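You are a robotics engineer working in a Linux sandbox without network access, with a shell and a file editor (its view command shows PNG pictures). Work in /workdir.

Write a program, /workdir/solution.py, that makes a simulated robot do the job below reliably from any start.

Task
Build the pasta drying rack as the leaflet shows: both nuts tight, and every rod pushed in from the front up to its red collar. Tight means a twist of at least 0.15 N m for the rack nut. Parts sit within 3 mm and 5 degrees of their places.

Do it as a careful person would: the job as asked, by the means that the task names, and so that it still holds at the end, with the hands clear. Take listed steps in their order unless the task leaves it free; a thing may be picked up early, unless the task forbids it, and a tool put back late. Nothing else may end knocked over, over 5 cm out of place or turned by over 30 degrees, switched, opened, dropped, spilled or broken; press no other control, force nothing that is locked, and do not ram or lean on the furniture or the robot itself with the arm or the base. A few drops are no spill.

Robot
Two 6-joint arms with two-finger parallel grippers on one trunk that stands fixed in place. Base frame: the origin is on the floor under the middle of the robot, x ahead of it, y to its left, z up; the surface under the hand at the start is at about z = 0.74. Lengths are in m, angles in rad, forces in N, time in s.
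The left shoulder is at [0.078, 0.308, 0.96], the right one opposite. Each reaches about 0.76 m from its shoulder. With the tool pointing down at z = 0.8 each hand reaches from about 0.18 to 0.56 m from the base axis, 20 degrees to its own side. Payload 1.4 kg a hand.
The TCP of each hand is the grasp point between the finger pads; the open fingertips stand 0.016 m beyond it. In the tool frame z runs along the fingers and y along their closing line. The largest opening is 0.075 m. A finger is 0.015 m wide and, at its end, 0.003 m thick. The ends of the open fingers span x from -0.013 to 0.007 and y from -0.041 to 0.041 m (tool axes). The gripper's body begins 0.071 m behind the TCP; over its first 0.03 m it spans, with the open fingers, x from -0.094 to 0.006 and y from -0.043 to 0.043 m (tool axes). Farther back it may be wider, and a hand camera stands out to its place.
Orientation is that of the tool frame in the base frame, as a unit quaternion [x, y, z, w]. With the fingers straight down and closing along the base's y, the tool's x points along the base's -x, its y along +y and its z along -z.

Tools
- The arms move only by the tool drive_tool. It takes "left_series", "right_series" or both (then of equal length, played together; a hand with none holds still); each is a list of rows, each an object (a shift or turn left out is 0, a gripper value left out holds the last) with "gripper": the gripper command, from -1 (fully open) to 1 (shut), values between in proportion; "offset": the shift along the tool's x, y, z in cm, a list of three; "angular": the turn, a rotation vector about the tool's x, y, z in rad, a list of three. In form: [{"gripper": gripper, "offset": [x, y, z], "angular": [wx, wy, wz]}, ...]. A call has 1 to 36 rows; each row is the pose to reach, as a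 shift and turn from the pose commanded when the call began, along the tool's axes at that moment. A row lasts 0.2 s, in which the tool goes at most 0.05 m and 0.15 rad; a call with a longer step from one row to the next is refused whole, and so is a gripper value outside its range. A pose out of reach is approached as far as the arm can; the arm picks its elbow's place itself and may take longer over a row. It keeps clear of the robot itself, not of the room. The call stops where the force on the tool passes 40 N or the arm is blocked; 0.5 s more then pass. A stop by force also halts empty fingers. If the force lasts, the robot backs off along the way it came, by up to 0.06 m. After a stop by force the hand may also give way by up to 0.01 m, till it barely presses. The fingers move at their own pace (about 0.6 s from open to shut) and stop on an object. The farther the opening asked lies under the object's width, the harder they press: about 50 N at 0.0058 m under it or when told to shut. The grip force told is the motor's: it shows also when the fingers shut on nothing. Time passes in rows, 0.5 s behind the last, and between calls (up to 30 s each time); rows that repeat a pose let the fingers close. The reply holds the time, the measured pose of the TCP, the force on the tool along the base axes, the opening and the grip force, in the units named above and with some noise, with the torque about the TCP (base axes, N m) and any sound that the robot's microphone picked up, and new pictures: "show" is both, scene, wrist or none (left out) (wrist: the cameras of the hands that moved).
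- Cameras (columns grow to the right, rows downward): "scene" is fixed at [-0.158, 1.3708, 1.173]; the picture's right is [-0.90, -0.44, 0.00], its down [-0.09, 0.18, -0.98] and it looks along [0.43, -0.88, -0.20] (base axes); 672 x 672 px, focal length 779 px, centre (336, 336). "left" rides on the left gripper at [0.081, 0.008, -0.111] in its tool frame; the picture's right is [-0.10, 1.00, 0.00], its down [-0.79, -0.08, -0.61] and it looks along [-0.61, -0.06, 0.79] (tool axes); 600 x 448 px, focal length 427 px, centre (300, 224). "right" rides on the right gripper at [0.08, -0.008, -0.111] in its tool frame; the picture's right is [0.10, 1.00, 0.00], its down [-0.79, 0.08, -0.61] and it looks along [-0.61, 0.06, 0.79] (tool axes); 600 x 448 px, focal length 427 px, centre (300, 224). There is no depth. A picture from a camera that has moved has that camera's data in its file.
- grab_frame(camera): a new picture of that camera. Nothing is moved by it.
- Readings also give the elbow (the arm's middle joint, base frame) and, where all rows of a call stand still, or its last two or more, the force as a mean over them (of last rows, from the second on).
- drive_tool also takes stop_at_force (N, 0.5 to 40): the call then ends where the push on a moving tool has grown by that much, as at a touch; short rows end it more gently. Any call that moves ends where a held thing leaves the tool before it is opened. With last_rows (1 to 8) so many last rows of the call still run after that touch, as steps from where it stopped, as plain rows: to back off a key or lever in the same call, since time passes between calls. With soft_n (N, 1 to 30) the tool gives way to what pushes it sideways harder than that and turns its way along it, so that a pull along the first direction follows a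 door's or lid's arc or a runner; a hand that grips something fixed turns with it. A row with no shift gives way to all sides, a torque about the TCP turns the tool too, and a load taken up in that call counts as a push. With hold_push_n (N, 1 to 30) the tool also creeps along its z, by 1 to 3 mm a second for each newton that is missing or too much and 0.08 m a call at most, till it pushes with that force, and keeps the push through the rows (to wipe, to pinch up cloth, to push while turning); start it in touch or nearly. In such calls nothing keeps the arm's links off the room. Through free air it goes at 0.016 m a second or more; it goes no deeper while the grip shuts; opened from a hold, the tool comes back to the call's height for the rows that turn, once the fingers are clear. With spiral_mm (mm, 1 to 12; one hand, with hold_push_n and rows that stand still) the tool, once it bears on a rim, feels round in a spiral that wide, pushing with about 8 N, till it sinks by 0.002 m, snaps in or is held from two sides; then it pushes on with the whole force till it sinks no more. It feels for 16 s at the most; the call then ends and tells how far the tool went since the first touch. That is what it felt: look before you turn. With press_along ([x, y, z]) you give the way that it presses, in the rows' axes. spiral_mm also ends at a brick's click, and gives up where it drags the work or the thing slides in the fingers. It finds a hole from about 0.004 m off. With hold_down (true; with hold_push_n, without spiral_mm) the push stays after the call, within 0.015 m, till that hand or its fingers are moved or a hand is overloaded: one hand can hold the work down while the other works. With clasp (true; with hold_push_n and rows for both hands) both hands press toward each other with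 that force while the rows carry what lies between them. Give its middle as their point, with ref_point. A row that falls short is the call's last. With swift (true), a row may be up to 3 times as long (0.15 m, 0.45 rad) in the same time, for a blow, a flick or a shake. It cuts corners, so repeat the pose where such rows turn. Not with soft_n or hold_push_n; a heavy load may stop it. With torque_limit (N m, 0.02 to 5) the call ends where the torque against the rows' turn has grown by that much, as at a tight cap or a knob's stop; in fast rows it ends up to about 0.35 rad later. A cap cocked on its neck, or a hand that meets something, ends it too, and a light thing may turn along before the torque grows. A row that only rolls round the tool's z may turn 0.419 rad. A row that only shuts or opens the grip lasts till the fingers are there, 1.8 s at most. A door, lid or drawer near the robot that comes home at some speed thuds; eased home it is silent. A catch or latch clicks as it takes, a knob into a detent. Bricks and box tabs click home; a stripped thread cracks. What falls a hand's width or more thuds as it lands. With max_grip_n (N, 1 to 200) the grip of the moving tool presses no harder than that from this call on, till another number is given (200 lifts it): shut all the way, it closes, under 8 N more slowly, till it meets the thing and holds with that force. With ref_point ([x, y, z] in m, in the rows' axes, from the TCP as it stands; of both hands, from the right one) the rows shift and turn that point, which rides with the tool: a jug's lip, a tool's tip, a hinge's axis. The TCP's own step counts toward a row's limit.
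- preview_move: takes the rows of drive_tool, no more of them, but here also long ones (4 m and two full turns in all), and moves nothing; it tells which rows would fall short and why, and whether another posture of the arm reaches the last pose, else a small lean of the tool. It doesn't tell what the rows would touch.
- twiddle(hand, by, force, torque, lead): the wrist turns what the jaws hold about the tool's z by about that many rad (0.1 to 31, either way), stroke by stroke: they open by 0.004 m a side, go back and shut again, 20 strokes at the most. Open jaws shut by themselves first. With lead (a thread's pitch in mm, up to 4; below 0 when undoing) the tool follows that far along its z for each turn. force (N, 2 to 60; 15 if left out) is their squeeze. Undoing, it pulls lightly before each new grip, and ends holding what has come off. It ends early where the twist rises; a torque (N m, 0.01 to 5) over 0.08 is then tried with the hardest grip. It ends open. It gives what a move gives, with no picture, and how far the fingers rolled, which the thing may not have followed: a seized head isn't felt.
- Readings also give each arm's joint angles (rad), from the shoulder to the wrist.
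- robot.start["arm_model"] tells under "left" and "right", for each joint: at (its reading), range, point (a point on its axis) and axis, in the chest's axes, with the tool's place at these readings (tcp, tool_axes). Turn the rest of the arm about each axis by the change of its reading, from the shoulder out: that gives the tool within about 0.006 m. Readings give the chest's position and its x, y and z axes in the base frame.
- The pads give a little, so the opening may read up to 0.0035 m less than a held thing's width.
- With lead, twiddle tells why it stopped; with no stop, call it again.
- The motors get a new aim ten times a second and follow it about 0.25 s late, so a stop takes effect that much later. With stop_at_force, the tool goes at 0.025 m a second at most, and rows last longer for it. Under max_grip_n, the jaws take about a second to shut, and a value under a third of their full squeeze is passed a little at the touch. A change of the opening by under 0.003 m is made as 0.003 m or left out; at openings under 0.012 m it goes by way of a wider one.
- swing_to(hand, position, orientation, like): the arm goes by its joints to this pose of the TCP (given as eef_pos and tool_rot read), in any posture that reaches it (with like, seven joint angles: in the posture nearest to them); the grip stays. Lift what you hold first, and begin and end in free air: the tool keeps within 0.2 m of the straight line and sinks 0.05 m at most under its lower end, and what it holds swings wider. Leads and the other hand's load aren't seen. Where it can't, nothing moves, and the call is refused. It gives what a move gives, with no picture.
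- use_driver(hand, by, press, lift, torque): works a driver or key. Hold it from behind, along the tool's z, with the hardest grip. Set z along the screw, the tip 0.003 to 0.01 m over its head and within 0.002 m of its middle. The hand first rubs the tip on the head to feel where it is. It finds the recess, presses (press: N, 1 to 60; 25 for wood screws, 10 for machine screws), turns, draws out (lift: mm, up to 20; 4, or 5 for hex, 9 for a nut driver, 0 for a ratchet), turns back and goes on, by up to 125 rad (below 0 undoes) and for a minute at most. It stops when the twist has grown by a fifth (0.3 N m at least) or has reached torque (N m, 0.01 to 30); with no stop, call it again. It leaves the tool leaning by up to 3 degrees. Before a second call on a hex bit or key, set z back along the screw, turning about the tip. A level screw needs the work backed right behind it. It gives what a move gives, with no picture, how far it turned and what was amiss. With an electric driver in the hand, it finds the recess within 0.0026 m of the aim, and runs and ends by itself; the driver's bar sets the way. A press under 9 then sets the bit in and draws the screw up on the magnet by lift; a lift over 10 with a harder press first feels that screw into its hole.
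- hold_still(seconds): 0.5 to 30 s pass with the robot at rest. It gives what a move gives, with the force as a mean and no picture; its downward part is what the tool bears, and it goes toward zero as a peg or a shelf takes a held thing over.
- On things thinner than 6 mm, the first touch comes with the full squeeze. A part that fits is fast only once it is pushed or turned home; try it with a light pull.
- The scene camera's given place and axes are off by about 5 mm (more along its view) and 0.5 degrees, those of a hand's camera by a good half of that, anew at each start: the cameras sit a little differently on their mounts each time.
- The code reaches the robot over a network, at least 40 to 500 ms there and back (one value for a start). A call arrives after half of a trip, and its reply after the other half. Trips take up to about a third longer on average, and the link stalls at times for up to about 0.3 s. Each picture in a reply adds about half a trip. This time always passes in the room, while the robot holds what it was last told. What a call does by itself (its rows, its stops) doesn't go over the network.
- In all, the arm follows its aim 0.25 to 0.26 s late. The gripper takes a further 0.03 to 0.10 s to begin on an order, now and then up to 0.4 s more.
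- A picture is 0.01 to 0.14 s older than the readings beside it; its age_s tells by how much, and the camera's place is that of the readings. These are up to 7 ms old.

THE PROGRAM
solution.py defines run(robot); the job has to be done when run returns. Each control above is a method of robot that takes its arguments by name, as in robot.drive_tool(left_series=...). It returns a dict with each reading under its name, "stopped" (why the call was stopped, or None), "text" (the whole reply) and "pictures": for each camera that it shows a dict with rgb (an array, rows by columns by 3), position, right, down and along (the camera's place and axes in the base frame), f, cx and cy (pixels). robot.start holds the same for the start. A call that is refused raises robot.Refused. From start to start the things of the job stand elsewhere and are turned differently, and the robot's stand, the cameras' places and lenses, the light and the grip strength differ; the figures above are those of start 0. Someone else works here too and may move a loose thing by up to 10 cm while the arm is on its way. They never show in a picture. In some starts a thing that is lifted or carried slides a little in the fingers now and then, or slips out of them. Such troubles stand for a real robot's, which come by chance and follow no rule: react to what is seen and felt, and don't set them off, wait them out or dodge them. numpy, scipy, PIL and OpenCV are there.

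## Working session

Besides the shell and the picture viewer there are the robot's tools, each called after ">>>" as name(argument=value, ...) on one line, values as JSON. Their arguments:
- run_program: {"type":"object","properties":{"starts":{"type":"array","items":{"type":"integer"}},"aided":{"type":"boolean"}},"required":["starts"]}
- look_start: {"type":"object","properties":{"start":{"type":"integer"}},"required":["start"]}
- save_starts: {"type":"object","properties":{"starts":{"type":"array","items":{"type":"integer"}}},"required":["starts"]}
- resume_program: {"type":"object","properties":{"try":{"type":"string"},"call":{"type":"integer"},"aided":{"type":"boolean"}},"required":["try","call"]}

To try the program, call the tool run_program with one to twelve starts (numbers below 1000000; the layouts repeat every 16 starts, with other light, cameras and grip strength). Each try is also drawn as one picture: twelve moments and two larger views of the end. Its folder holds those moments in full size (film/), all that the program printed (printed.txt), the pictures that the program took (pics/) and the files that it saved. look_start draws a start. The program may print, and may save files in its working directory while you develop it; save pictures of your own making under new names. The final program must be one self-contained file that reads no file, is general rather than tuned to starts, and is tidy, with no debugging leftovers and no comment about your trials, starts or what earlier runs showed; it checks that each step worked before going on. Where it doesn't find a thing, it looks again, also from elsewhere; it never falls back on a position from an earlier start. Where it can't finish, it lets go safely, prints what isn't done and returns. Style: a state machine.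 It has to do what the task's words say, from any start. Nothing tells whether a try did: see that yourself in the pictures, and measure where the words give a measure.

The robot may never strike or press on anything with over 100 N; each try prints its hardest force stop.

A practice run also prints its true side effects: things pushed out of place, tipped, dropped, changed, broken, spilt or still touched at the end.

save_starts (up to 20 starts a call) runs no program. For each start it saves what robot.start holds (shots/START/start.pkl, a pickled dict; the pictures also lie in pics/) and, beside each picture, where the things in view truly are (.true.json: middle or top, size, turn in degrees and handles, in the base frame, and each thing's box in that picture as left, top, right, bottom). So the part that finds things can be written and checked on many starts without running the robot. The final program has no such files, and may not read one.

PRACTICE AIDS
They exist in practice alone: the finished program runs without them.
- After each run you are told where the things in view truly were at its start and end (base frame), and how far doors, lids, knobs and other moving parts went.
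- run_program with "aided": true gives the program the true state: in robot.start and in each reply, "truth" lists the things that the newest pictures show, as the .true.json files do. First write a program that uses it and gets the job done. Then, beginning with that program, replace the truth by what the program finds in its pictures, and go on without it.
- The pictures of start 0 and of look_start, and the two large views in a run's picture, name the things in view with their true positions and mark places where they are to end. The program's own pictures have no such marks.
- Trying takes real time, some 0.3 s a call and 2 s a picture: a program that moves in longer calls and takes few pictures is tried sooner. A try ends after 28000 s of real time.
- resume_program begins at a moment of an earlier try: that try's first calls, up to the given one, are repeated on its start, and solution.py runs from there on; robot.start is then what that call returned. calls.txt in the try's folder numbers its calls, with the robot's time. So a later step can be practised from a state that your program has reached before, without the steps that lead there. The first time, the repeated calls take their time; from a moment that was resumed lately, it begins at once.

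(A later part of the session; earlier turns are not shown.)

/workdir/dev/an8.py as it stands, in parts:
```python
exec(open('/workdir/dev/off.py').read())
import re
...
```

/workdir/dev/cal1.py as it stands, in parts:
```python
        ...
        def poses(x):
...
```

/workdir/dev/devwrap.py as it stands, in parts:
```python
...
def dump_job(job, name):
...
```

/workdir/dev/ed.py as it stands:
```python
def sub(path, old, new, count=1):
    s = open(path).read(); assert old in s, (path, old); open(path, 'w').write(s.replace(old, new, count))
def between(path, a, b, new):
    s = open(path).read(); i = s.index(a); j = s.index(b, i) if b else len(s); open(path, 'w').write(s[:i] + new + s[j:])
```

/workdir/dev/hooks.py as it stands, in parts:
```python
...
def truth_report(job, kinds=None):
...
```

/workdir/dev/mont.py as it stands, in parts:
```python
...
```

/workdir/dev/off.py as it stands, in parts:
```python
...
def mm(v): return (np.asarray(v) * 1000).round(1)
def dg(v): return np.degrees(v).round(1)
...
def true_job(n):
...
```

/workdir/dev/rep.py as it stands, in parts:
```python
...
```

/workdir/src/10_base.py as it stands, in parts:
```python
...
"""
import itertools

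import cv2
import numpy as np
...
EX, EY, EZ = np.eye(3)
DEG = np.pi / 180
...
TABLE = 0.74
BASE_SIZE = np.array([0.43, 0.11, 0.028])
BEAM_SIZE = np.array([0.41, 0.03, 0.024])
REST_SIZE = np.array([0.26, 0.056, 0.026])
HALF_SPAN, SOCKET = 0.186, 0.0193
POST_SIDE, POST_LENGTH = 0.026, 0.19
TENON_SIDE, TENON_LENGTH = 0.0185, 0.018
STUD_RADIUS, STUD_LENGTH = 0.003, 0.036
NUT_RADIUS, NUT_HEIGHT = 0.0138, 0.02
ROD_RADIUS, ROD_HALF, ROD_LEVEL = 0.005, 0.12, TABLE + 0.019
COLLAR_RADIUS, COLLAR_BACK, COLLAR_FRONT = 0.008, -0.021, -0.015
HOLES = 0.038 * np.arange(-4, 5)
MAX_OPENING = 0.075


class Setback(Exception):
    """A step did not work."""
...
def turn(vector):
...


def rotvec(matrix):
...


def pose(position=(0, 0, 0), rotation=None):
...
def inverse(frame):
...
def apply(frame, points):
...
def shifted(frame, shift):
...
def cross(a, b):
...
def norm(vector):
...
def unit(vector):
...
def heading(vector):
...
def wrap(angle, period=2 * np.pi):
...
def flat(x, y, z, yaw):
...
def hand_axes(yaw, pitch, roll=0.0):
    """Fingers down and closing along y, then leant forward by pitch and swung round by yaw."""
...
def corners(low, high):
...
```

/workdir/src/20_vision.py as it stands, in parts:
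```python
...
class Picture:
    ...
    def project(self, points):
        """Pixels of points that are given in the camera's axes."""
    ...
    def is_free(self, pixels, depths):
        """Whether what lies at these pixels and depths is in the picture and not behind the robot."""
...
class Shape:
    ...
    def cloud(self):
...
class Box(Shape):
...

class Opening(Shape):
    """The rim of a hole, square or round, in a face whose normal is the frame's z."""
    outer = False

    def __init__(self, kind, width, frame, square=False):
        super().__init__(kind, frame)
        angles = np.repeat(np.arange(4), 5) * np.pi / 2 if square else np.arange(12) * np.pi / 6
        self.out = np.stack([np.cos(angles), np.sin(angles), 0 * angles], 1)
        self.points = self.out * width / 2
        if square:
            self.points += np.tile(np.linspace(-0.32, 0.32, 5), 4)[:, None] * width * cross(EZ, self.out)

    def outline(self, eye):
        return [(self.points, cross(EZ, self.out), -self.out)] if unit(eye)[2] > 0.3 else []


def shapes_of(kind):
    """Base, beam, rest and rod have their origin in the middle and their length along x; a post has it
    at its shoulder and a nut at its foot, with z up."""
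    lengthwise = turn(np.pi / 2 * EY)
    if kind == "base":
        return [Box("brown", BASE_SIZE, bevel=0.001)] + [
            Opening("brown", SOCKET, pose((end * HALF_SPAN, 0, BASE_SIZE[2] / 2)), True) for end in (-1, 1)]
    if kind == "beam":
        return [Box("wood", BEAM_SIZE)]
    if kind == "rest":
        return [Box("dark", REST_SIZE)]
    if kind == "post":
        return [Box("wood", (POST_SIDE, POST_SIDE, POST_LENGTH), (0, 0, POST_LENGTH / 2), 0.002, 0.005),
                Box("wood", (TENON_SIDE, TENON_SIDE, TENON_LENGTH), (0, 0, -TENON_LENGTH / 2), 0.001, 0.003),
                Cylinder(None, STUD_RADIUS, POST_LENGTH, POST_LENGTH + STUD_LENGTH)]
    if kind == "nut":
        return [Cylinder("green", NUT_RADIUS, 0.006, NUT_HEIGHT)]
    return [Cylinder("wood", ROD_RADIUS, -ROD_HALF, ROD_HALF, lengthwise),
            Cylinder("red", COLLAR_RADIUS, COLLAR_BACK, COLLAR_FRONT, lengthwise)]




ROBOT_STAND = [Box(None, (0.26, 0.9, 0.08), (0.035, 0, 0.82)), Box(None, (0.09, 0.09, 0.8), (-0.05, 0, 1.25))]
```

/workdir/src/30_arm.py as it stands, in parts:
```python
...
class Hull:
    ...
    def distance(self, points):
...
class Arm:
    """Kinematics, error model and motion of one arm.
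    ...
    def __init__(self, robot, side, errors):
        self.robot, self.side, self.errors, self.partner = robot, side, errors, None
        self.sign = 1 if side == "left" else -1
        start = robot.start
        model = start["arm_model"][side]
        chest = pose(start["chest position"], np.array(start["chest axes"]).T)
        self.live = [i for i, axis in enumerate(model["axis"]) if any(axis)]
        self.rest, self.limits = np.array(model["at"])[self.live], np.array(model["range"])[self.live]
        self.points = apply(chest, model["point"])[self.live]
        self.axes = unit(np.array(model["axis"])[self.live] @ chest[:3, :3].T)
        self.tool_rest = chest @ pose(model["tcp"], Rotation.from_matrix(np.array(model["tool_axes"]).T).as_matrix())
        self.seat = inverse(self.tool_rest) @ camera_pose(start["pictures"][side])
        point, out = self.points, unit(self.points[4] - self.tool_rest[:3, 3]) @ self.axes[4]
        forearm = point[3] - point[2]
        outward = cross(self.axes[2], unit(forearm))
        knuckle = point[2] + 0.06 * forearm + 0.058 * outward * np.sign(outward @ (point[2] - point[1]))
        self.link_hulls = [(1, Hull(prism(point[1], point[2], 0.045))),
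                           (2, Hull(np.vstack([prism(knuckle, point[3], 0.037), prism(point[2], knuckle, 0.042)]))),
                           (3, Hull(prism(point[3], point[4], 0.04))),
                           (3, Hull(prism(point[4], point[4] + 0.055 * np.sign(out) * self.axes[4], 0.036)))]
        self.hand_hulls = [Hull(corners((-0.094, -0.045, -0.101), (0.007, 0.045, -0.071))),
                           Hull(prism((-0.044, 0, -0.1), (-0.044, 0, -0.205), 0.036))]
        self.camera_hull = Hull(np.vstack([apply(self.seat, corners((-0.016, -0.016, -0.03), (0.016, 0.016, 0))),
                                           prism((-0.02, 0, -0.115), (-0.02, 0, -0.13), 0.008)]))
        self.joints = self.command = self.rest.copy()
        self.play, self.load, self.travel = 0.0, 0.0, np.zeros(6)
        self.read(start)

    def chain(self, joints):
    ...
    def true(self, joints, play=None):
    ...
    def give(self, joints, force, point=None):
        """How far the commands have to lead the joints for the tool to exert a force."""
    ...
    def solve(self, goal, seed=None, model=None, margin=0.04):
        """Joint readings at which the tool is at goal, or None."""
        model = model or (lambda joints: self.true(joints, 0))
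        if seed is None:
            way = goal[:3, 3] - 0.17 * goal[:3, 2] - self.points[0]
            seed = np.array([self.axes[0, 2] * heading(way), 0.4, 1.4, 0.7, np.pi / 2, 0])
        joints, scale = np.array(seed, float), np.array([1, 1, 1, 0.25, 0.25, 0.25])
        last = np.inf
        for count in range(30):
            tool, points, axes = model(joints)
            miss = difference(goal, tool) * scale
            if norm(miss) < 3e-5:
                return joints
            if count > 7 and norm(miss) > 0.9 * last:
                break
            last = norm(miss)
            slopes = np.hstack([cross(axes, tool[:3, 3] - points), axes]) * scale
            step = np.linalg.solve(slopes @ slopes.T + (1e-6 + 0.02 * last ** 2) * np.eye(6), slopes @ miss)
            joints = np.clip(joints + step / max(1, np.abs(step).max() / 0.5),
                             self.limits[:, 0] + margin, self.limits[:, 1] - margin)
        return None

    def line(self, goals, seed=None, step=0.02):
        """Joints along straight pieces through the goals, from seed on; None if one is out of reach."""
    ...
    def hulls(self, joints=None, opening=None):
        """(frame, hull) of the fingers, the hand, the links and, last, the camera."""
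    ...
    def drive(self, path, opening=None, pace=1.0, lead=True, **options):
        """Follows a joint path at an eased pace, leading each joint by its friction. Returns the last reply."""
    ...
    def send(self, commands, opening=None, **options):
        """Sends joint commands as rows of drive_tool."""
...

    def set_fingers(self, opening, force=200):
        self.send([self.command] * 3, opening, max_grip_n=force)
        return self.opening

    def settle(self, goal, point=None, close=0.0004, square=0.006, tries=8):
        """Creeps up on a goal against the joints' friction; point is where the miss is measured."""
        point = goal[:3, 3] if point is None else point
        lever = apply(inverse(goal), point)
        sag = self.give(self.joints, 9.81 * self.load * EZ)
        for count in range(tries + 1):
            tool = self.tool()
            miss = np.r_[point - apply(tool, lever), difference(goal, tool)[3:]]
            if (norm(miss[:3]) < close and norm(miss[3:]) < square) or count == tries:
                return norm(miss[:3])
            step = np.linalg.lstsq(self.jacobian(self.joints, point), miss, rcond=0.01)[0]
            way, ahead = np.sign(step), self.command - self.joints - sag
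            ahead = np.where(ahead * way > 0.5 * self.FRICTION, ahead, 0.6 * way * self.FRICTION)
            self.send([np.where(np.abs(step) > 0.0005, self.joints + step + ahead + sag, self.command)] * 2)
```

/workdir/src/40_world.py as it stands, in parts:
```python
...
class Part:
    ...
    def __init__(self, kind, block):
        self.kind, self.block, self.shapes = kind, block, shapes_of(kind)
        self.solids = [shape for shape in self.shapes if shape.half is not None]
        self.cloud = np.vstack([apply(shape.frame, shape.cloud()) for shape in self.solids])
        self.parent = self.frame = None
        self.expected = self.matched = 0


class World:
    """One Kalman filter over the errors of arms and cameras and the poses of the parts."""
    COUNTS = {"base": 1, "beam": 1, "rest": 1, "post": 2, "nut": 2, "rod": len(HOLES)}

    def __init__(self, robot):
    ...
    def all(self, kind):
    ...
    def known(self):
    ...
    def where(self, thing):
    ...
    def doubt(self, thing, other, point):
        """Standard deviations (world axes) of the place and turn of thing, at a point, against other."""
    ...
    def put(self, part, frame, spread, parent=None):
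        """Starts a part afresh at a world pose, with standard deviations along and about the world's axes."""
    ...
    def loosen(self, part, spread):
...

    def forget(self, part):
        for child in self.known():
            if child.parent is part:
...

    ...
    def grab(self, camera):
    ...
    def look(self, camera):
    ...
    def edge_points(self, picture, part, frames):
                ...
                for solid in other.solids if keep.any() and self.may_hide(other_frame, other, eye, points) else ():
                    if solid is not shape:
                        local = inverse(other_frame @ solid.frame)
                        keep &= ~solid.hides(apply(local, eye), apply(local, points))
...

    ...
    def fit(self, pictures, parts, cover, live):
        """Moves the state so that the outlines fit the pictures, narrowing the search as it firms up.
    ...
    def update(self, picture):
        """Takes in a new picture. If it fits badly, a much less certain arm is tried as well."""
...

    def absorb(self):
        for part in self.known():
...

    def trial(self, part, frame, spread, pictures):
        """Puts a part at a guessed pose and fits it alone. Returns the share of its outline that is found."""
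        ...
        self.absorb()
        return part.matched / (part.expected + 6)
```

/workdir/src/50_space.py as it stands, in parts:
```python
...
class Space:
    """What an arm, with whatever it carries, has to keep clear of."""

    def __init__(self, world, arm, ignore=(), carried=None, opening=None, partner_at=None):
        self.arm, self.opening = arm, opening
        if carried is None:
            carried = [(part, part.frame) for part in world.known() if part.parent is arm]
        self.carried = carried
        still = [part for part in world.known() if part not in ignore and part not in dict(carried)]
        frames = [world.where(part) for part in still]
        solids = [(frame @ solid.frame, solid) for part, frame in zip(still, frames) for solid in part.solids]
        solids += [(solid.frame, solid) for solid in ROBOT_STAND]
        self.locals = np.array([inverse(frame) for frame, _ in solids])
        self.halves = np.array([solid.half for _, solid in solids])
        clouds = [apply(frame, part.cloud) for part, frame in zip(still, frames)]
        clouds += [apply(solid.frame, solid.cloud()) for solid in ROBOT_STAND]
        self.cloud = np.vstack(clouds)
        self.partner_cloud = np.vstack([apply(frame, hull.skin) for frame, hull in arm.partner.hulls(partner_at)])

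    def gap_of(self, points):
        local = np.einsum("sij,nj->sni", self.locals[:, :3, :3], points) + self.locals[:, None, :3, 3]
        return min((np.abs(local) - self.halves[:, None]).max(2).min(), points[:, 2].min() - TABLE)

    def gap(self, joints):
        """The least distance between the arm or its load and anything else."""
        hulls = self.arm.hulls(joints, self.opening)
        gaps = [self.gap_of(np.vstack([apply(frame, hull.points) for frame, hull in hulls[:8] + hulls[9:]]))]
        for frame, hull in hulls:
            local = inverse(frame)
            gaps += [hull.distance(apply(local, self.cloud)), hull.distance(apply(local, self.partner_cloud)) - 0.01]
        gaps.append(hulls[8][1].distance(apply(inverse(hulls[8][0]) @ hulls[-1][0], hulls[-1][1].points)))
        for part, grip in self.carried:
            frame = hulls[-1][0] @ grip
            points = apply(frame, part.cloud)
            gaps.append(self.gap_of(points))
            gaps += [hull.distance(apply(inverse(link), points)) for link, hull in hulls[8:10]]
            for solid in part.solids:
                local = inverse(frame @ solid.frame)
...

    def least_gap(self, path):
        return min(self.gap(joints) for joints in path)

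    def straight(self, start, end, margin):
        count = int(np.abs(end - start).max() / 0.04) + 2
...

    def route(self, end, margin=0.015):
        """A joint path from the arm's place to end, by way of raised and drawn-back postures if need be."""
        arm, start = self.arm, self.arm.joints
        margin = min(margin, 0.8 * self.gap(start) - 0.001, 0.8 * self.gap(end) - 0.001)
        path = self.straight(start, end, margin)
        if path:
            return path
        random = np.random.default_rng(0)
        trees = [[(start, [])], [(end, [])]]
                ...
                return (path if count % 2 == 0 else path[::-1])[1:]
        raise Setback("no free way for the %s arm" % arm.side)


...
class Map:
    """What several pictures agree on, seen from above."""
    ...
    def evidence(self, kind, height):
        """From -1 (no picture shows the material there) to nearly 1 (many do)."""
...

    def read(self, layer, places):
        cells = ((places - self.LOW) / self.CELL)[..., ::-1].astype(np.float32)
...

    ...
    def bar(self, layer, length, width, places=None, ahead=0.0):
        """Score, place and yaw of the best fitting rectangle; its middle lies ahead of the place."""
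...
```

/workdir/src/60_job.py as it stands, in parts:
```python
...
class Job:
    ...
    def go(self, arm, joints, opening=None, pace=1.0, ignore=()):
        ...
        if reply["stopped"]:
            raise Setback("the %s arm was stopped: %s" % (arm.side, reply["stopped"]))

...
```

```bash
cd /workdir/runs/009_start0 && cut -c1-170 dbg.txt | grep -v "post rest\|0.567" | head -80
```

```text
down c74 left tcp [393.5 167.7 953.4] lag [  1.2   4.4  10.  -17.8   4.1  -1.4] F [-1.  -0.2  1. ] T [ 0.    0.07 -0.01] open 25.5
     tip [ 0.7  1.5 -0.5] rot [ 0.2  -0.03  0.12]
push 2 c75 left tcp [392.3 168.4 950. ] lag [-0.1  1.5  2.7  9.2 -4.5 -0.4] F [0.3 0.4 1. ] T [ 0.03  0.01 -0.05] open 25.5
     tip [-0.7 -0.9 -3.9] rot [-0.16  0.18  0.03]
      q-joints [-0.1 -2.8 -1.5  0.2 -2.4 -0.5]
push 4 c76 left tcp [392.4 168.7 945.8] lag [ -2.2   7.9  10.3  28.3 -10.5  -0.2] F [0.7 0.6 1.7] T [ 0.02 -0.08 -0.03] open 25.5
     tip [-1.4 -1.  -8.2] rot [-0.22  0.31  0.08]
      q-joints [-2.3 -4.9 -2.3  1.4 -4.2 -0.5]
push 6 c77 left tcp [391.7 168.9 939. ] lag [ -1.   12.8  14.1  49.2 -12.8   0. ] F [1.1 0.  0.4] T [ 0.02 -0.22 -0.05] open 25.5
     tip [ -1.7  -2.7 -15. ] rot [-0.53  0.36  0.03]
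      q-joints [-1.2 -8.6 -6.9  4.3 -2.7 -0.2]
push 8 c78 left tcp [391.8 168.4 935.2] lag [  2.1  21.5  35.6  51.5 -14.5   0.3] F [ 3.3 -0.6  7.7] T [0.01 0.02 0.03] open 25.5
     tip [ -1.1  -3.2 -18.7] rot [-0.7   0.3  -0.03]
      q-joints [  1.9  -8.4   6.3 -11.4  -0.1  -0.3]
push 10 c79 left tcp [391.6 168.7 935. ] lag [  1.5  30.9  46.8  64.4 -20.    1.1] F [ 1.1 -1.7 11. ] T [-0.02  0.    0.03] open 25.5
     tip [ -1.5  -3.6 -18.9] rot [-0.75  0.36 -0.02]
      q-joints [  1.2  -7.6   9.2 -16.4  -0.8  -0. ]
  pic 1 c80 right jump [-0.1  0.1  0. ] [0.   0.   0.01] 0.8s base:27/31 beam:13/15 rest:34/38 post:7/47 nut:6/22 rod:42/71,53/67,35/70,56/68
   T {'name': 'rack post', 'centre': [0.383, 0.172, 0.872], 'yaw': -91.0, 'tilt': 0, 'foot_top_z': [0.75, 0.994]}
push 14 c81 left tcp [390.8 169.  934.7] lag [  0.4  49.3  61.8  99.  -27.9   3.4] F [ 0.1  0.8 13.1] T [-0.05  0.07  0.01] open 25.5
     tip [ -2.1  -4.7 -19.2] rot [-0.86  0.45 -0.13]
      q-joints [ -0.   -6.3   7.5 -17.7  -0.3   1.9]
push 18 c82 left tcp [389.2 170.1 934. ] lag [ -0.5  71.8  70.2 136.8 -38.1   3.6] F [ 0.   0.6 15.4] T [0.01 0.03 0.01] open 25.5
     tip [ -3.6  -6.3 -19.9] rot [-0.87  0.58 -0.06]
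      q-joints [ -1.1  -0.9  -0.8 -15.9  -2.7   2. ]
push 22 c83 left tcp [387.9 171.1 929.8] lag [  0.7  82.9  79.2 176.3 -47.4   5.4] F [ 1.9 -1.1 19.9] T [-0.03 -0.1  -0.04] open 25.5
     tip [ -5.8  -9.3 -24.1] rot [-1.37  0.94 -0.1 ]
      q-joints [ -0.   -7.   -8.6 -12.4  -4.3   3.9]
push 26 c84 left tcp [387.3 171.5 928.2] lag [  1.3  95.   97.  208.5 -56.6   6.3] F [ 1.5 -0.7 22.4] T [-0.1  -0.2   0.02] open 25.5
     tip [ -6.7 -11.1 -25.6] rot [-1.76  1.12 -0.1 ]
      q-joints [  0.5 -11.9  -7.4 -16.2  -4.5   4. ]
  pic 2 c85 right jump [-0.   0.1  0.1] [ 0.03 -0.01  0.01] 0.7s base:25/40 beam:13/14 rest:34/38 post:1/38 nut:5/22 rod:36/68,52/67,29/66,55/69
   T {'name': 'rack post', 'centre': [0.383, 0.172, 0.872], 'yaw': -91.0, 'tilt': 0, 'foot_top_z': [0.75, 0.994]}
push 15 c86 left tcp [390.5 169.8 934.1] lag [  3.1  58.3  56.4 117.5 -32.    3.3] F [-1.4 -0.1 13.1] T [-0.04 -0.13  0.08] open 25.5
     tip [ -2.8  -4.  -19.9] rot [-0.57  0.44 -0.02]
      q-joints [ 2.6 -1.5 -2.  -8.3 -2.7  1.9]
push 5 c87 left tcp [392.2 168.5 935.4] lag [ 1.  18.3 13.2 38.2 -9.4  0.4] F [-2.2  0.4  3.3] T [-0.01 -0.08  0.08] open 25.5
     tip [ -0.3  -0.4 -18.5] rot [0.02 0.03 0.01]
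      q-joints [ 0.8  1.2 -3.5  2.3 -0.8 -0.2]
push 0 c88 left tcp [392.7 168.6 935.8] lag [-1.3 -2.3 -7.7 -5.1 -0.7 -2.2] F [-1.2  0.8 -1. ] T [-0.03 -0.02 -0.01] open 25.5
     tip [ -0.2   0.6 -18.1] rot [0.17 0.   0.16]
      q-joints [-1.2  2.  -3.5  3.8 -2.8 -2.1]
  pic 3 c91 left jump [ 0.4 -0.3  0.1] [-0.08 -0.3  -0.04] 0.3s rest:59/59 post:84/84,47/47 rod:32/32,29/30,29/30,30/32
  pic 4 c92 right jump [ 0.1 -0.1  0.1] [0.02 0.01 0.02] 0.7s base:26/31 beam:13/14 rest:34/38 post:38/47 nut:7/22 rod:41/71,56/66,35/71,55/68
  pic 5 c93 scene jump [ 0.3 -0.1  0.2] [-0.    0.02 -0.  ] 0.2s base:127/147 beam:49/51 rest:93/93 post:95/95,78/87 nut:15/22 rod:59/98,67/97,48/96,64/97,24/54,73/97,34/
free tip [ -0.3  -0.4 -17.5] rot [ 0.03 -0.02 -0.37]
   T {'name': 'rack post', 'centre': [0.383, 0.172, 0.872], 'yaw': -91.0, 'tilt': 0, 'foot_top_z': [0.75, 0.994]}
real s 17 calls 93
```

```bash
cd /workdir
python3 dev/mont.py /tmp/m.png 3 1 runs/007_start7/fit/0{13,14,17,54}.jpg runs/007_start9/fit/0{13,17}.jpg; grep -o '"name": "rod cradle"[^}]*' shots/0/pics/000_scene.true.json; grep -o '"name": "[a-z ]*"' shots/*/pics/*.true.json | cut -d: -f3 | sort | uniq -c
```

```text
"name": "rod cradle", "centre": [0.479, 0.324, 0.75], "size": [0.142, 0.16, 0.02], "yaw": -105.0, "tilt": 0, "foot_top_z": [0.74, 0.76], "box": [204, 420, 334, 471]
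"name": "rod cradle", "centre": [0.416, -0.374, 0.75], "size": [0.175, 0.16, 0.02], "yaw": -105.0, "tilt": 0, "foot_top_z": [0.74, 0.76], "box": [394, 345, 488, 370]
    432  "drying rod"
     12  "post rest"
     48  "rack base"
     48  "rack beam"
     87  "rack nut"
     96  "rack post"
     45  "rod cradle"
```

View /tmp/m.png

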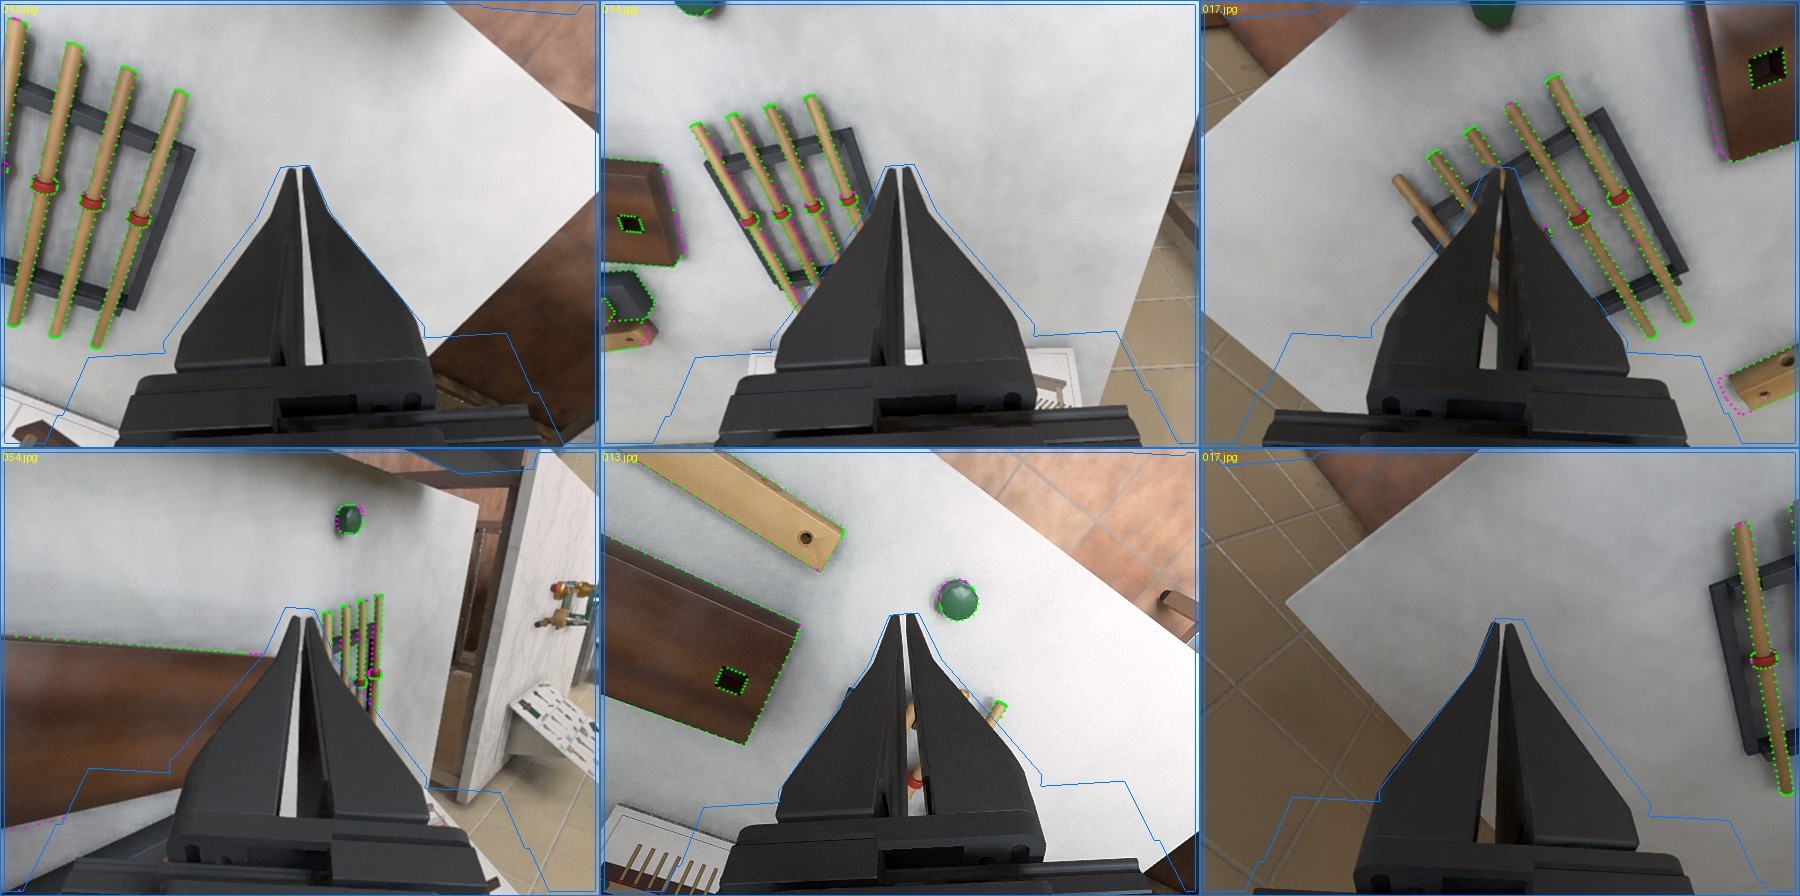

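```bash
cd /workdir && python3 - <<'EOF'
exec(open('dev/ed.py').read())
B = 'src/10_base.py'
sub(B, "import itertools\n", "import itertools\nfrom collections import namedtuple\n")
sub(B, "MAX_OPENING = 0.075\n", "HOLE_WIDTH, BORE_WIDTH, CHAMFER = 0.0106, 0.007, 0.0018\nMAX_OPENING = 0.075\nMASS = {\"post\": 0.1, \"beam\": 0.18, \"nut\": 0.01, \"rod\": 0.015}\n")
V = 'src/20_vision.py'
sub(V, '''        return [Box("wood", BEAM_SIZE)]
''', '''        shapes = [Box("wood", BEAM_SIZE)]
        for quarter in range(4):
            places, width, depth = (HOLES, HOLE_WIDTH, BEAM_SIZE[1]) if quarter % 2 else (
                (-HALF_SPAN, HALF_SPAN), BORE_WIDTH, BEAM_SIZE[2])
            face = pose(rotation=turn(quarter * np.pi / 2 * EX)) @ pose((depth / 2 - CHAMFER) * EZ)
            shapes.append(Opening("wood", width, face, places))
        return shapes
''')
sub(V, '''        return [Box("brown", BASE_SIZE, bevel=0.001)] + [
            Opening("brown", SOCKET, pose((end * HALF_SPAN, 0, BASE_SIZE[2] / 2)), True) for end in (-1, 1)]
''', '''        return [Box("brown", BASE_SIZE, bevel=0.001),
                Opening("brown", SOCKET, pose(BASE_SIZE[2] / 2 * EZ), (-HALF_SPAN, HALF_SPAN), square=True)]
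''')
between(V, "class Opening(Shape):", "def shapes_of", '''class Opening(Shape):
    """The rims of a row of holes, square or round, along x in a face whose normal is the frame's z."""
    outer = False

    def __init__(self, kind, width, frame, places, square=False):
        super().__init__(kind, frame)
        angles = np.repeat(np.arange(4), 5) * np.pi / 2 if square else np.arange(8) * np.pi / 4
        self.out = np.stack([np.cos(angles), np.sin(angles), 0 * angles], 1)
        self.rim = self.out * width / 2
        if square:
            self.rim += np.tile(np.linspace(-0.32, 0.32, 5), 4)[:, None] * width * cross(EZ, self.out)
        self.middles, self.width = np.outer(places, EX), width
        self.steepest = 0.3 if square else 0.62

    def outline(self, eye):
        return [(middle + self.rim, cross(EZ, self.out), -self.out) for middle in self.middles
                if unit(eye - middle)[2] > self.steepest and norm(eye - middle) < 45 * self.width]


''')
sub(V, "Box(\"wood\", (TENON_SIDE, TENON_SIDE, TENON_LENGTH), (0, 0, -TENON_LENGTH / 2), 0.001, 0.003)", "Box(\"wood\", (TENON_SIDE, TENON_SIDE, TENON_LENGTH), (0, 0, -TENON_LENGTH / 2), 0.0015, 0.003)")
W = 'src/40_world.py'
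sub(W, "        self.expected = self.matched = 0\n", '''        self.expected = self.matched = 0
        self.placed = False

    def share(self):
        """How much of the outline that the last picture should have shown was found."""
        return self.matched / (self.expected + 4)
''')
sub(W, "        return part.matched / (part.expected + 6)\n", "        return part.share()\n")
sub(W, "                    if solid is not shape:\n", "                    if solid is not shape and (shape.outer or other is not part):\n")
A = 'src/30_arm.py'
sub(A, '''    def set_fingers(self''', '''    def lean(self, joints, force, point=None, rows=3):
        """Aims at a posture while exerting a force at a point."""
        way = np.clip((joints - self.joints) / 0.004, -1, 1)
        command = (joints + 0.7 * way * self.FRICTION + self.give(joints, force, point)
                   + self.give(joints, 9.81 * self.load * EZ))
        rows = max(rows, int(np.abs(command - self.command).max() / 0.06) + 1)
        return self.send(list(np.linspace(self.command, command, rows + 1)[1:]))

    def set_fingers(self''')
sub(A, "close=0.0004, square=0.006, tries=8", "close=0.0008, square=0.012, tries=6")
S = 'src/50_space.py'
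sub(S, "    def read(self, layer, places):", '''    def views(self, places):
        """How many of the hands' pictures show these places on the table."""
        count = np.zeros(len(places))
        for picture, corner in itertools.product(self.pictures, corners((-0.04, -0.04, TABLE), (0.04, 0.04, TABLE))):
            seen = apply(inverse(picture.frame), np.c_[places, np.zeros(len(places))] + corner)
            count += picture.is_free(picture.project(seen), seen[:, 2]) * (seen[:, 2] < 0.55) / 8
        return count

    def read(self, layer, places):''')
EOF
cat > src/60_skills.py <<'EOF'


# ---------------------------------------------------------------- grips

# frame: the tool's pose in the part's axes; width: of the part there; opening: of the fingers on the way in.
Grip = namedtuple("Grip", "frame width opening cost")
BACK = pose((0, 0, -0.05))


def grips_of(kind):
    """The ways to hold a part, each for one of its symmetric poses."""
    if kind == "post":
        spots = [(POST_LENGTH - 0.02, 35, 0), (POST_LENGTH - 0.018, 25, 0.2), (POST_LENGTH - 0.025, 47, 0.2),
                 (POST_LENGTH - 0.03, 62, 0.6), (POST_LENGTH - 0.04, 80, 1.2), (0.09, 90, 2), (0.08, 115, 2.5)]
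        return [Grip(pose(height * EZ, hand_axes(0, pitch * DEG)) @ pose(-shallow * EZ), POST_SIDE, 0.06,
                     cost + 200 * shallow) for height, pitch, cost in spots for shallow in (0, 0.008)[:1 + (pitch > 50)]]
    if kind == "beam":
        level = [Grip(pose(place * EX, hand_axes((yaw - 90) * DEG, np.pi / 2, roll * DEG)), BEAM_SIZE[2], 0.06,
                      abs(yaw) / 100 + 20 * abs(place))
                 for place in (0, -0.038, 0.038) for yaw in (0, -15, 15, -30, 30) for roll in (-90, 90)]
        above = [Grip(pose((place, 0, 0.007 + abs(lean) / 15000 + abs(tip) / 6000), turn(tip * DEG * EX) @ hand_axes(0, lean * DEG)),
                      BEAM_SIZE[1], 0.06, abs(lean - 10) / 40 + abs(tip) / 8 + 15 * abs(place + 0.05))
                 for place in (-0.05, -0.08, -0.015) for lean in (15, 0, 30, -15) for tip in (0, -12, 12, -24, 24)]
        return level + above
    if kind == "nut":
        return [Grip(pose((0, 0, 0.0105), hand_axes(0, pitch * DEG)) @ pose((0.002, 0, -0.0095)), 2 * NUT_RADIUS, 0.045,
                     abs(pitch - 30) / 30) for pitch in (0, 15, 30, 40)]
    return [Grip(pose((place, 0, 0.005), hand_axes(0, pitch * DEG)), 2 * ROD_RADIUS, 0.021,
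                 abs(pitch - 30) / 30 + cost) for place, cost in ((-0.042, 0), (0.02, 1.5))
            for pitch in (30, 15, 42, 0, -20)]


def symmetries_of(kind):
    if kind == "beam":
        return [pose(rotation=turn(np.pi * axis)) for axis in (0 * EX, EZ, EX, EY)]
    axis, count = {"post": (EZ, 4), "nut": (EZ, 18), "rod": (EX, 12)}[kind]
    return [pose(rotation=turn(2 * np.pi * k / count * axis)) for k in range(count)]


# ---------------------------------------------------------------- moving, looking, taking

LYING = np.array([0.004, 0.004, 0.0001, 0.0002, 0.0002, 2 * DEG])
STANDING = np.array([0.004, 0.004, 0.0005, 0.005, 0.005, DEG])


class Bench:
    """The skills that the steps of the job are made of."""
    # Poses of the left hand: TCP, then yaw, pitch and roll in degrees. The right hand mirrors them.
    HOME = ((0.25, 0.47, 1.0), 15, 10, 0)
    FIRST_VIEWS = [((0.27, 0.30, 0.98), -35, 15, 0), ((0.28, 0.15, 0.97), -10, 10, 0), ((0.33, 0.18, 0.98), -30, 40, 40)]

    def __init__(self, robot):
        self.robot = robot
        self.world = World(robot)
        self.arms = list(self.world.arms.values())
        self.base, self.beam, self.rest = (self.world.all(kind)[0] for kind in ("base", "beam", "rest"))
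        self.posts, self.nuts, self.rods = (self.world.all(kind) for kind in ("post", "nut", "rod"))
        self.homes = {arm: self.posture(arm, self.HOME) for arm in self.arms}
        self.random = np.random.default_rng(0)

    # ---- motion

    @staticmethod
    def posture(arm, view):
        (x, y, z), yaw, pitch, roll = view
        axes = hand_axes(arm.sign * yaw * DEG, pitch * DEG, arm.sign * roll * DEG)
        return arm.solve(pose((x, arm.sign * y, z), axes))

    def held(self, arm):
        return next((part for part in self.world.known() if part.parent is arm), None)

    def follow(self, arm, path, opening=None, pace=1.0):
        if path is None:
            raise Setback("a pose is out of the %s arm's reach" % arm.side)
        reply = arm.drive(path, opening, pace)
        if reply["stopped"]:
            raise Setback("the %s arm was stopped: %s" % (arm.side, reply["stopped"]))

    def go(self, arm, joints, opening=None):
        """Goes to a posture by a free way."""
        if joints is None:
            raise Setback("a pose is out of the %s arm's reach" % arm.side)
        widest = max(arm.opening, opening or 0)
        path = Space(self.world, arm, opening=widest).route(joints)
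        if path is None and self.is_idle(arm.partner) and joints is not self.homes[arm]:
            self.park(arm.partner)
            path = Space(self.world, arm, opening=widest).route(joints)
        self.follow(arm, path, opening)
        if np.abs(arm.joints - joints).max() > 0.06:
            dbg('re-anchor', mm(arm.joints - joints))
            arm.command = arm.joints.copy()
            self.follow(arm, [joints])

    def glide(self, arm, *goals, pace=0.6):
        """Goes in straight lines."""
        self.follow(arm, arm.line(goals), pace=pace)

    def is_idle(self, arm):
        return self.held(arm) is None and not arm.engaged

    def park(self, arm):
        if np.abs(arm.joints - self.homes[arm]).max() > 0.1:
            self.go(arm, self.homes[arm], None if self.held(arm) else 0.07)

    def make_room(self, arm, postures):
        if self.is_idle(arm.partner) and Space(self.world, arm).partner_gap(postures) < 0.03:
            self.park(arm.partner)

    def reach(self, space, tools, least=0.001):
        """Postures for a run of tool poses and a cost for their awkwardness, or None."""
        postures = []
        for tool in tools:
            postures.append(space.arm.solve(tool, postures[-1] if postures else None, margin=0.05))
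            if postures[-1] is None:
                return None
        if not all(space.gap(joints) > least for joints in postures):
            return None
        slack = np.minimum(postures - space.arm.limits[:, 0], space.arm.limits[:, 1] - postures).min(0)
        return postures, float(np.maximum(0, [0.3, 0.3, 0.9, 0.25, 0.5, 0.3] - slack).sum() * 4)

    def room(self, arm, opening=None, carried=(), ignore=()):
        """The space as it will be with the other arm parked."""
        others = [part for part in self.world.known() if isinstance(part.parent, Arm)]
        return Space(self.world, arm, list(ignore) + others, list(carried), opening, self.homes[arm.partner])

    # ---- looking

    def watch(self, arm, target, postures=(), elevation=30, distance=0.22, facing=None):
        """Takes a picture of a place, from the side of facing if that can be, clear of the other arm's postures."""
        world = self.world
        spaces = [Space(world, arm, opening=0.07, partner_at=joints) for joints in [None, *postures]]
        near = heading(arm.points[0] - target)
        wanted = near if facing is None else heading(facing)
        options = itertools.product(near + np.arange(-100, 101, 12.5) * DEG, (10, 22, 35, 50, 65), (0, 0.05, 0.11, 0.19))
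        for azimuth, rise, farther in sorted(options, key=lambda o: abs(wrap(o[0] - wanted)) * 1.5
                                             + abs(o[1] - elevation) / 25 + o[2] / 0.08):
            eye = target + (distance + farther) * (turn(azimuth * EZ) @ turn(-rise * DEG * EY))[:, 0]
            axes = hand_axes(azimuth + np.pi, (62 - rise) * DEG)
            joints = arm.solve(pose(eye - axes @ arm.seat[:3, 3], axes), margin=0.06)
            if joints is None or not spaces[0].in_sight(eye, target):
                continue
            path = all(space.gap(joints) > 0.018 for space in spaces) and spaces[0].route(joints)
            if path:
                self.follow(arm, path, 0.07)
                return world.look(arm.side)
        return None

    def track(self, camera, spreads):
        """Looks, allowing that some parts have shifted by their spreads, or by much more if they fit badly."""
        world = self.world
        picture = world.grab(camera)
        for part, spread in spreads.items():
            world.loosen(part, spread)
        world.update(picture)
        for part in spreads:
            if part.expected > 10 and part.share() < 0.45:
                world.recover(picture, part)
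        return picture

    def find_base(self, plan):
        score, place, yaw = plan.bar(plan.evidence("brown", TABLE + 0.024), *BASE_SIZE[:2])
        dbg('base', score, place)
        if score > 0.5:
            yaw = np.pi / 2 + wrap(yaw - np.pi / 2, np.pi)
            self.world.put(self.base, flat(*place, TABLE + BASE_SIZE[2] / 2, yaw), LYING * [5, 5, 1, 1, 1, 2])

    def admit(self, kind, frame, spread, plan, least=0.45):
        """Takes a guess for a missing part if its outline is there and it is not a known one."""
        world = self.world
        part = next((part for part in world.all(kind) if part.frame is None), None)
        others = [world.where(other)[:3, 3] for other in world.all(kind) if other.frame is not None]
        apart = 0.012 if kind == "rod" else 0.024
        if part and all(norm(other - frame[:3, 3]) > apart for other in others):
            share = world.trial(part, frame, spread, plan.pictures)
            dbg('admit', kind, frame[:2, 3], dg(heading(frame[:3, 0])), '%.2f' % share, part.expected)
            if share < least or any(norm(other - world.where(part)[:3, 3]) < apart for other in others):
                world.forget(part)

    def find_parts(self, plan):
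        missing = {part.kind for part in self.world.parts if part.frame is None}
        if "post" in missing:
            layers = np.array([plan.evidence("wood", TABLE + height) for height in (0.04, 0.065, 0.09, 0.13, 0.17)])
            for a, b in itertools.combinations(plan.spots((layers.min(0) + layers.mean(0)) / 2, 0.012, 0.2)[:4], 2):
                if abs(norm(a - b) - 0.18) < 0.02:
                    yaw = heading(a - b)
                    for place in (a, b):
                        self.admit("post", flat(*place, TABLE + REST_SIZE[2], yaw), STANDING, plan)
                    self.admit("rest", flat(*(a + b) / 2, TABLE + REST_SIZE[2] / 2, yaw), LYING, plan)
        if "beam" in missing:
            score, place, yaw = plan.bar(plan.evidence("wood", TABLE + 0.018), *BEAM_SIZE[:2])
            if score > 0.6:
                self.admit("beam", flat(*place, TABLE + BEAM_SIZE[2] / 2, yaw), LYING, plan)
        if "nut" in missing:
            for place in plan.spots(plan.evidence("green", TABLE + 0.014), 0.012, 0.0):
                self.admit("nut", flat(*place, TABLE, 0), LYING, plan)
        if "rod" in missing:
            wood = np.maximum(plan.evidence("wood", ROD_LEVEL), plan.evidence("red", ROD_LEVEL))
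            collar = (COLLAR_BACK + COLLAR_FRONT) / 2
            for place in plan.spots(plan.evidence("red", ROD_LEVEL), 0.005, -0.5):
                near = place + np.array(list(itertools.product((-0.002, 0, 0.002), repeat=2)))
                score, place, yaw = plan.bar(wood, 2 * ROD_HALF, ROD_RADIUS, near, -collar)
                if score > 0.6:
                    self.admit("rod", flat(*place, ROD_LEVEL, yaw) @ pose(-collar * EX),
                               [0.003, 0.003, 0.0003, 0.002, 0.002, 2 * DEG], plan)

    def missing(self):
        return [part for part in self.world.parts if part.frame is None and part is not self.rest]

    def first_look(self):
        """Finds the base, and with it the gross errors of the arms; then the posts, which stand in their way."""
        world = self.world
        for arm in self.arms:
            self.go(arm, self.homes[arm], 0.07)
        pictures = [world.grab("scene")]
        for arm in self.arms:
            self.go(arm, self.posture(arm, self.FIRST_VIEWS[0]))
            pictures.append(world.grab(arm.side))
        self.find_base(Map(pictures))
        for picture in pictures:
            world.update(picture)
        pictures = []
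        for arm in self.arms:
            for view in self.FIRST_VIEWS[1:] + self.FIRST_VIEWS[:1]:
                self.go(arm, self.posture(arm, view))
                pictures.append(world.look(arm.side))
            self.park(arm)
        pictures.append(world.look("scene"))
        self.find_parts(Map(pictures))
        return pictures

    def search(self, pictures, around, tries=16):
        """Looks over the table, least seen places near around first, till no part is missing."""
        places = np.array(list(itertools.product((0.25, 0.36, 0.47, 0.58), np.arange(-0.55, 0.56, 0.11))))
        remote = np.linalg.norm(places[:, None] - np.array(around)[:, :2], axis=2).min(1) / 0.25
        for _ in range(tries):
            if not self.missing():
                return
            best = np.argmin(Map(pictures).views(places) + remote)
            remote[best] += 1
            for arm in sorted(filter(self.is_idle, self.arms), key=lambda arm: -arm.sign * places[best, 1]):
                picture = self.watch(arm, np.r_[places[best], TABLE], elevation=65, distance=0.3)
                if picture:
                    pictures.append(picture)
                    self.find_parts(Map(pictures))
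                    break

    # ---- taking

    def pick_options(self, part, choices):
        """Those of the choices (cost, arm, grip) in which the part can be taken where it is, best first."""
        frame, options = self.world.where(part), []
        spaces = {(arm, grip.opening): self.room(arm, grip.opening) for _, arm, grip in choices}
        for cost, arm, grip in sorted(choices, key=lambda choice: choice[0]):
            if len(options) >= 4 and cost > sorted(option[0] for option in options)[3]:
                break
            for symmetry in symmetries_of(part.kind):
                tool = frame @ symmetry @ grip.frame
                if tool[2, 2] > 0.1 or (part.kind != "beam" and abs(tool[2, 1]) > 0.2):
                    continue
                found = self.reach(spaces[arm, grip.opening], [tool, tool @ BACK])
                if found and arm.solve(shifted(tool, 0.05 * EZ), found[0][0]) is not None:
                    options.append((cost + found[1], arm, grip, symmetry))
        return sorted(options, key=lambda option: option[0])

    def plan_hand_over(self, giver, grip_frame, part, choices):
        """A posture of the giver at which the other hand can take the part in one of the choices, or None."""
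        taker, options = giver.partner, []
        choices = [choice for choice in choices if choice[1] is taker]
        carrying = self.room(giver, carried=[(part, inverse(grip_frame))], opening=0.06)
        for count in range(1500 if choices else 0):
            if len(options) >= 4 or (options and count > 400):
                break
            cost, _, grip = choices[int(len(choices) * self.random.random() ** 2)]
            symmetry = symmetries_of(part.kind)[self.random.integers(len(symmetries_of(part.kind)))]
            between = inverse(grip_frame) @ symmetry @ grip.frame
            if norm(between[:3, 3]) < 0.035 or between[2, 2] > 0.6:
                continue
            place = self.random.uniform((0.27, -0.15, 0.85), (0.5, 0.15, 1.12))
            yaw, pitch, roll = self.random.uniform((-85, -10, -100), (0, 90, 100)) * DEG
            tool = pose(place, hand_axes(giver.sign * yaw, pitch, roll))
            if taker.solve(tool @ between, margin=0.1) is None:
                continue
            given = self.reach(carrying, [tool, tool @ BACK][:1], 0.025)
            if given and giver.solve(tool @ BACK, given[0][0]) is not None:
                space = Space(self.world, taker, [part], [], grip.opening, given[0][0])
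                space.add(part, tool @ inverse(grip_frame))
                taken = self.reach(space, [tool @ between, tool @ between @ BACK], 0.004)
                if taken and space.partner_gap(taken[0]) > 0.008:
                    options.append((cost + given[1] + taken[1], given[0][0], grip, symmetry))
        dbg('hand-over options', len(options), count if choices else None)
        return min(options, key=lambda option: option[0])[1:] if options else None

    def confirm(self, arm, part):
        """Looks at a part that is about to be taken; it may have been moved."""
        lying = not isinstance(part.parent, Arm)
        self.track(arm.side, {part: np.array([1, 1, 0, 0, 0, 5] if lying else [1, 1, 1, 5, 5, 5]) * 0.0005})
        dbg('confirm', part.kind, part.matched, part.expected)
        if part.expected > 12 and part.share() < 0.25:
            raise Setback("the %s is not where it was" % part.kind)

    def grasp(self, arm, part, grip, symmetry):
        world = self.world
        world.relabel(part, symmetry)

        def goal():
            return world.where(part) @ grip.frame

        postures = [arm.solve(goal() @ BACK), arm.solve(goal())]
        self.make_room(arm, [joints for joints in postures if joints is not None])
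        self.go(arm, postures[0], grip.opening)
        self.confirm(arm, part)
        self.glide(arm, goal() @ pose((0, 0, -0.025)))
        self.confirm(arm, part)
        arm.engaged = True
        self.glide(arm, goal() @ pose((0, 0, -0.015)), goal(), pace=0.4)
        arm.settle(goal(), close=0.0013, square=0.03, tries=3)
        width = arm.set_fingers(0)
        dbg('grasp', part.kind, arm.side, 'width', mm(width), 'miss', mm((inverse(goal()) @ arm.tool())[:3, 3]))
        if not -0.005 < width - grip.width < 0.009:
            raise Setback("the %s hand did not get hold of the %s" % (arm.side, part.kind))
        giver, place = part.parent, world.where(part)
        frame = shifted(place, arm.tool()[:3, 1] * ((arm.tool()[:3, 3] - goal()[:3, 3]) @ arm.tool()[:3, 1]))
        world.put(part, frame, [0.0012] * 3 + [0.025] * 3, arm)
        arm.load, arm.grip, arm.engaged = MASS[part.kind], grip, False
        if isinstance(giver, Arm):
            self.let_go(giver, 0.06)
        else:
            self.glide(arm, shifted(arm.tool(), 0.05 * EZ), pace=0.4)
        self.check_hold(arm)

    def check_hold(self, arm):
        part = self.held(arm)
        if arm.opening < 0.5 * arm.grip.width:
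            self.world.forget(part)
            arm.load = 0
            raise Setback("the %s slipped out of the %s hand" % (part.kind, arm.side))
        self.track(arm.side, {part: np.array([0.0005] * 3 + [0.005] * 3)})

    def let_go(self, arm, opening, away=BACK):
        arm.load, arm.engaged = 0, True
        arm.set_fingers(opening)
        self.glide(arm, arm.tool() @ away)
        arm.engaged = False

    def fetch(self, part, finals):
        """Gets the part into one of the final grips (cost, arm, grip), from hand to hand if need be."""
        finals = sorted(finals, key=lambda choice: choice[0])
        every = sorted(((grip.cost, arm, grip) for arm in self.arms for grip in grips_of(part.kind)),
                       key=lambda choice: choice[0])
        plan = None
        if not isinstance(part.parent, Arm):
            options = self.pick_options(part, finals)
            if not options:
                options = [option for arm in self.arms
                           for option in self.pick_options(part, [choice for choice in every if choice[1] is arm])[:3]]
                if not options:
                    raise Setback("the %s is out of reach" % part.kind)
                for option in sorted(options, key=lambda option: option[0]):
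                    plan = self.plan_hand_over(option[1], option[2].frame, part, finals)
                    if plan:
                        options = [option]
                        break
            dbg('fetch', part.kind, options[0][1].side, 'cost %.2f' % options[0][0], mm(options[0][2].frame[:3, 3]))
            self.grasp(options[0][1], part, *options[0][2:])
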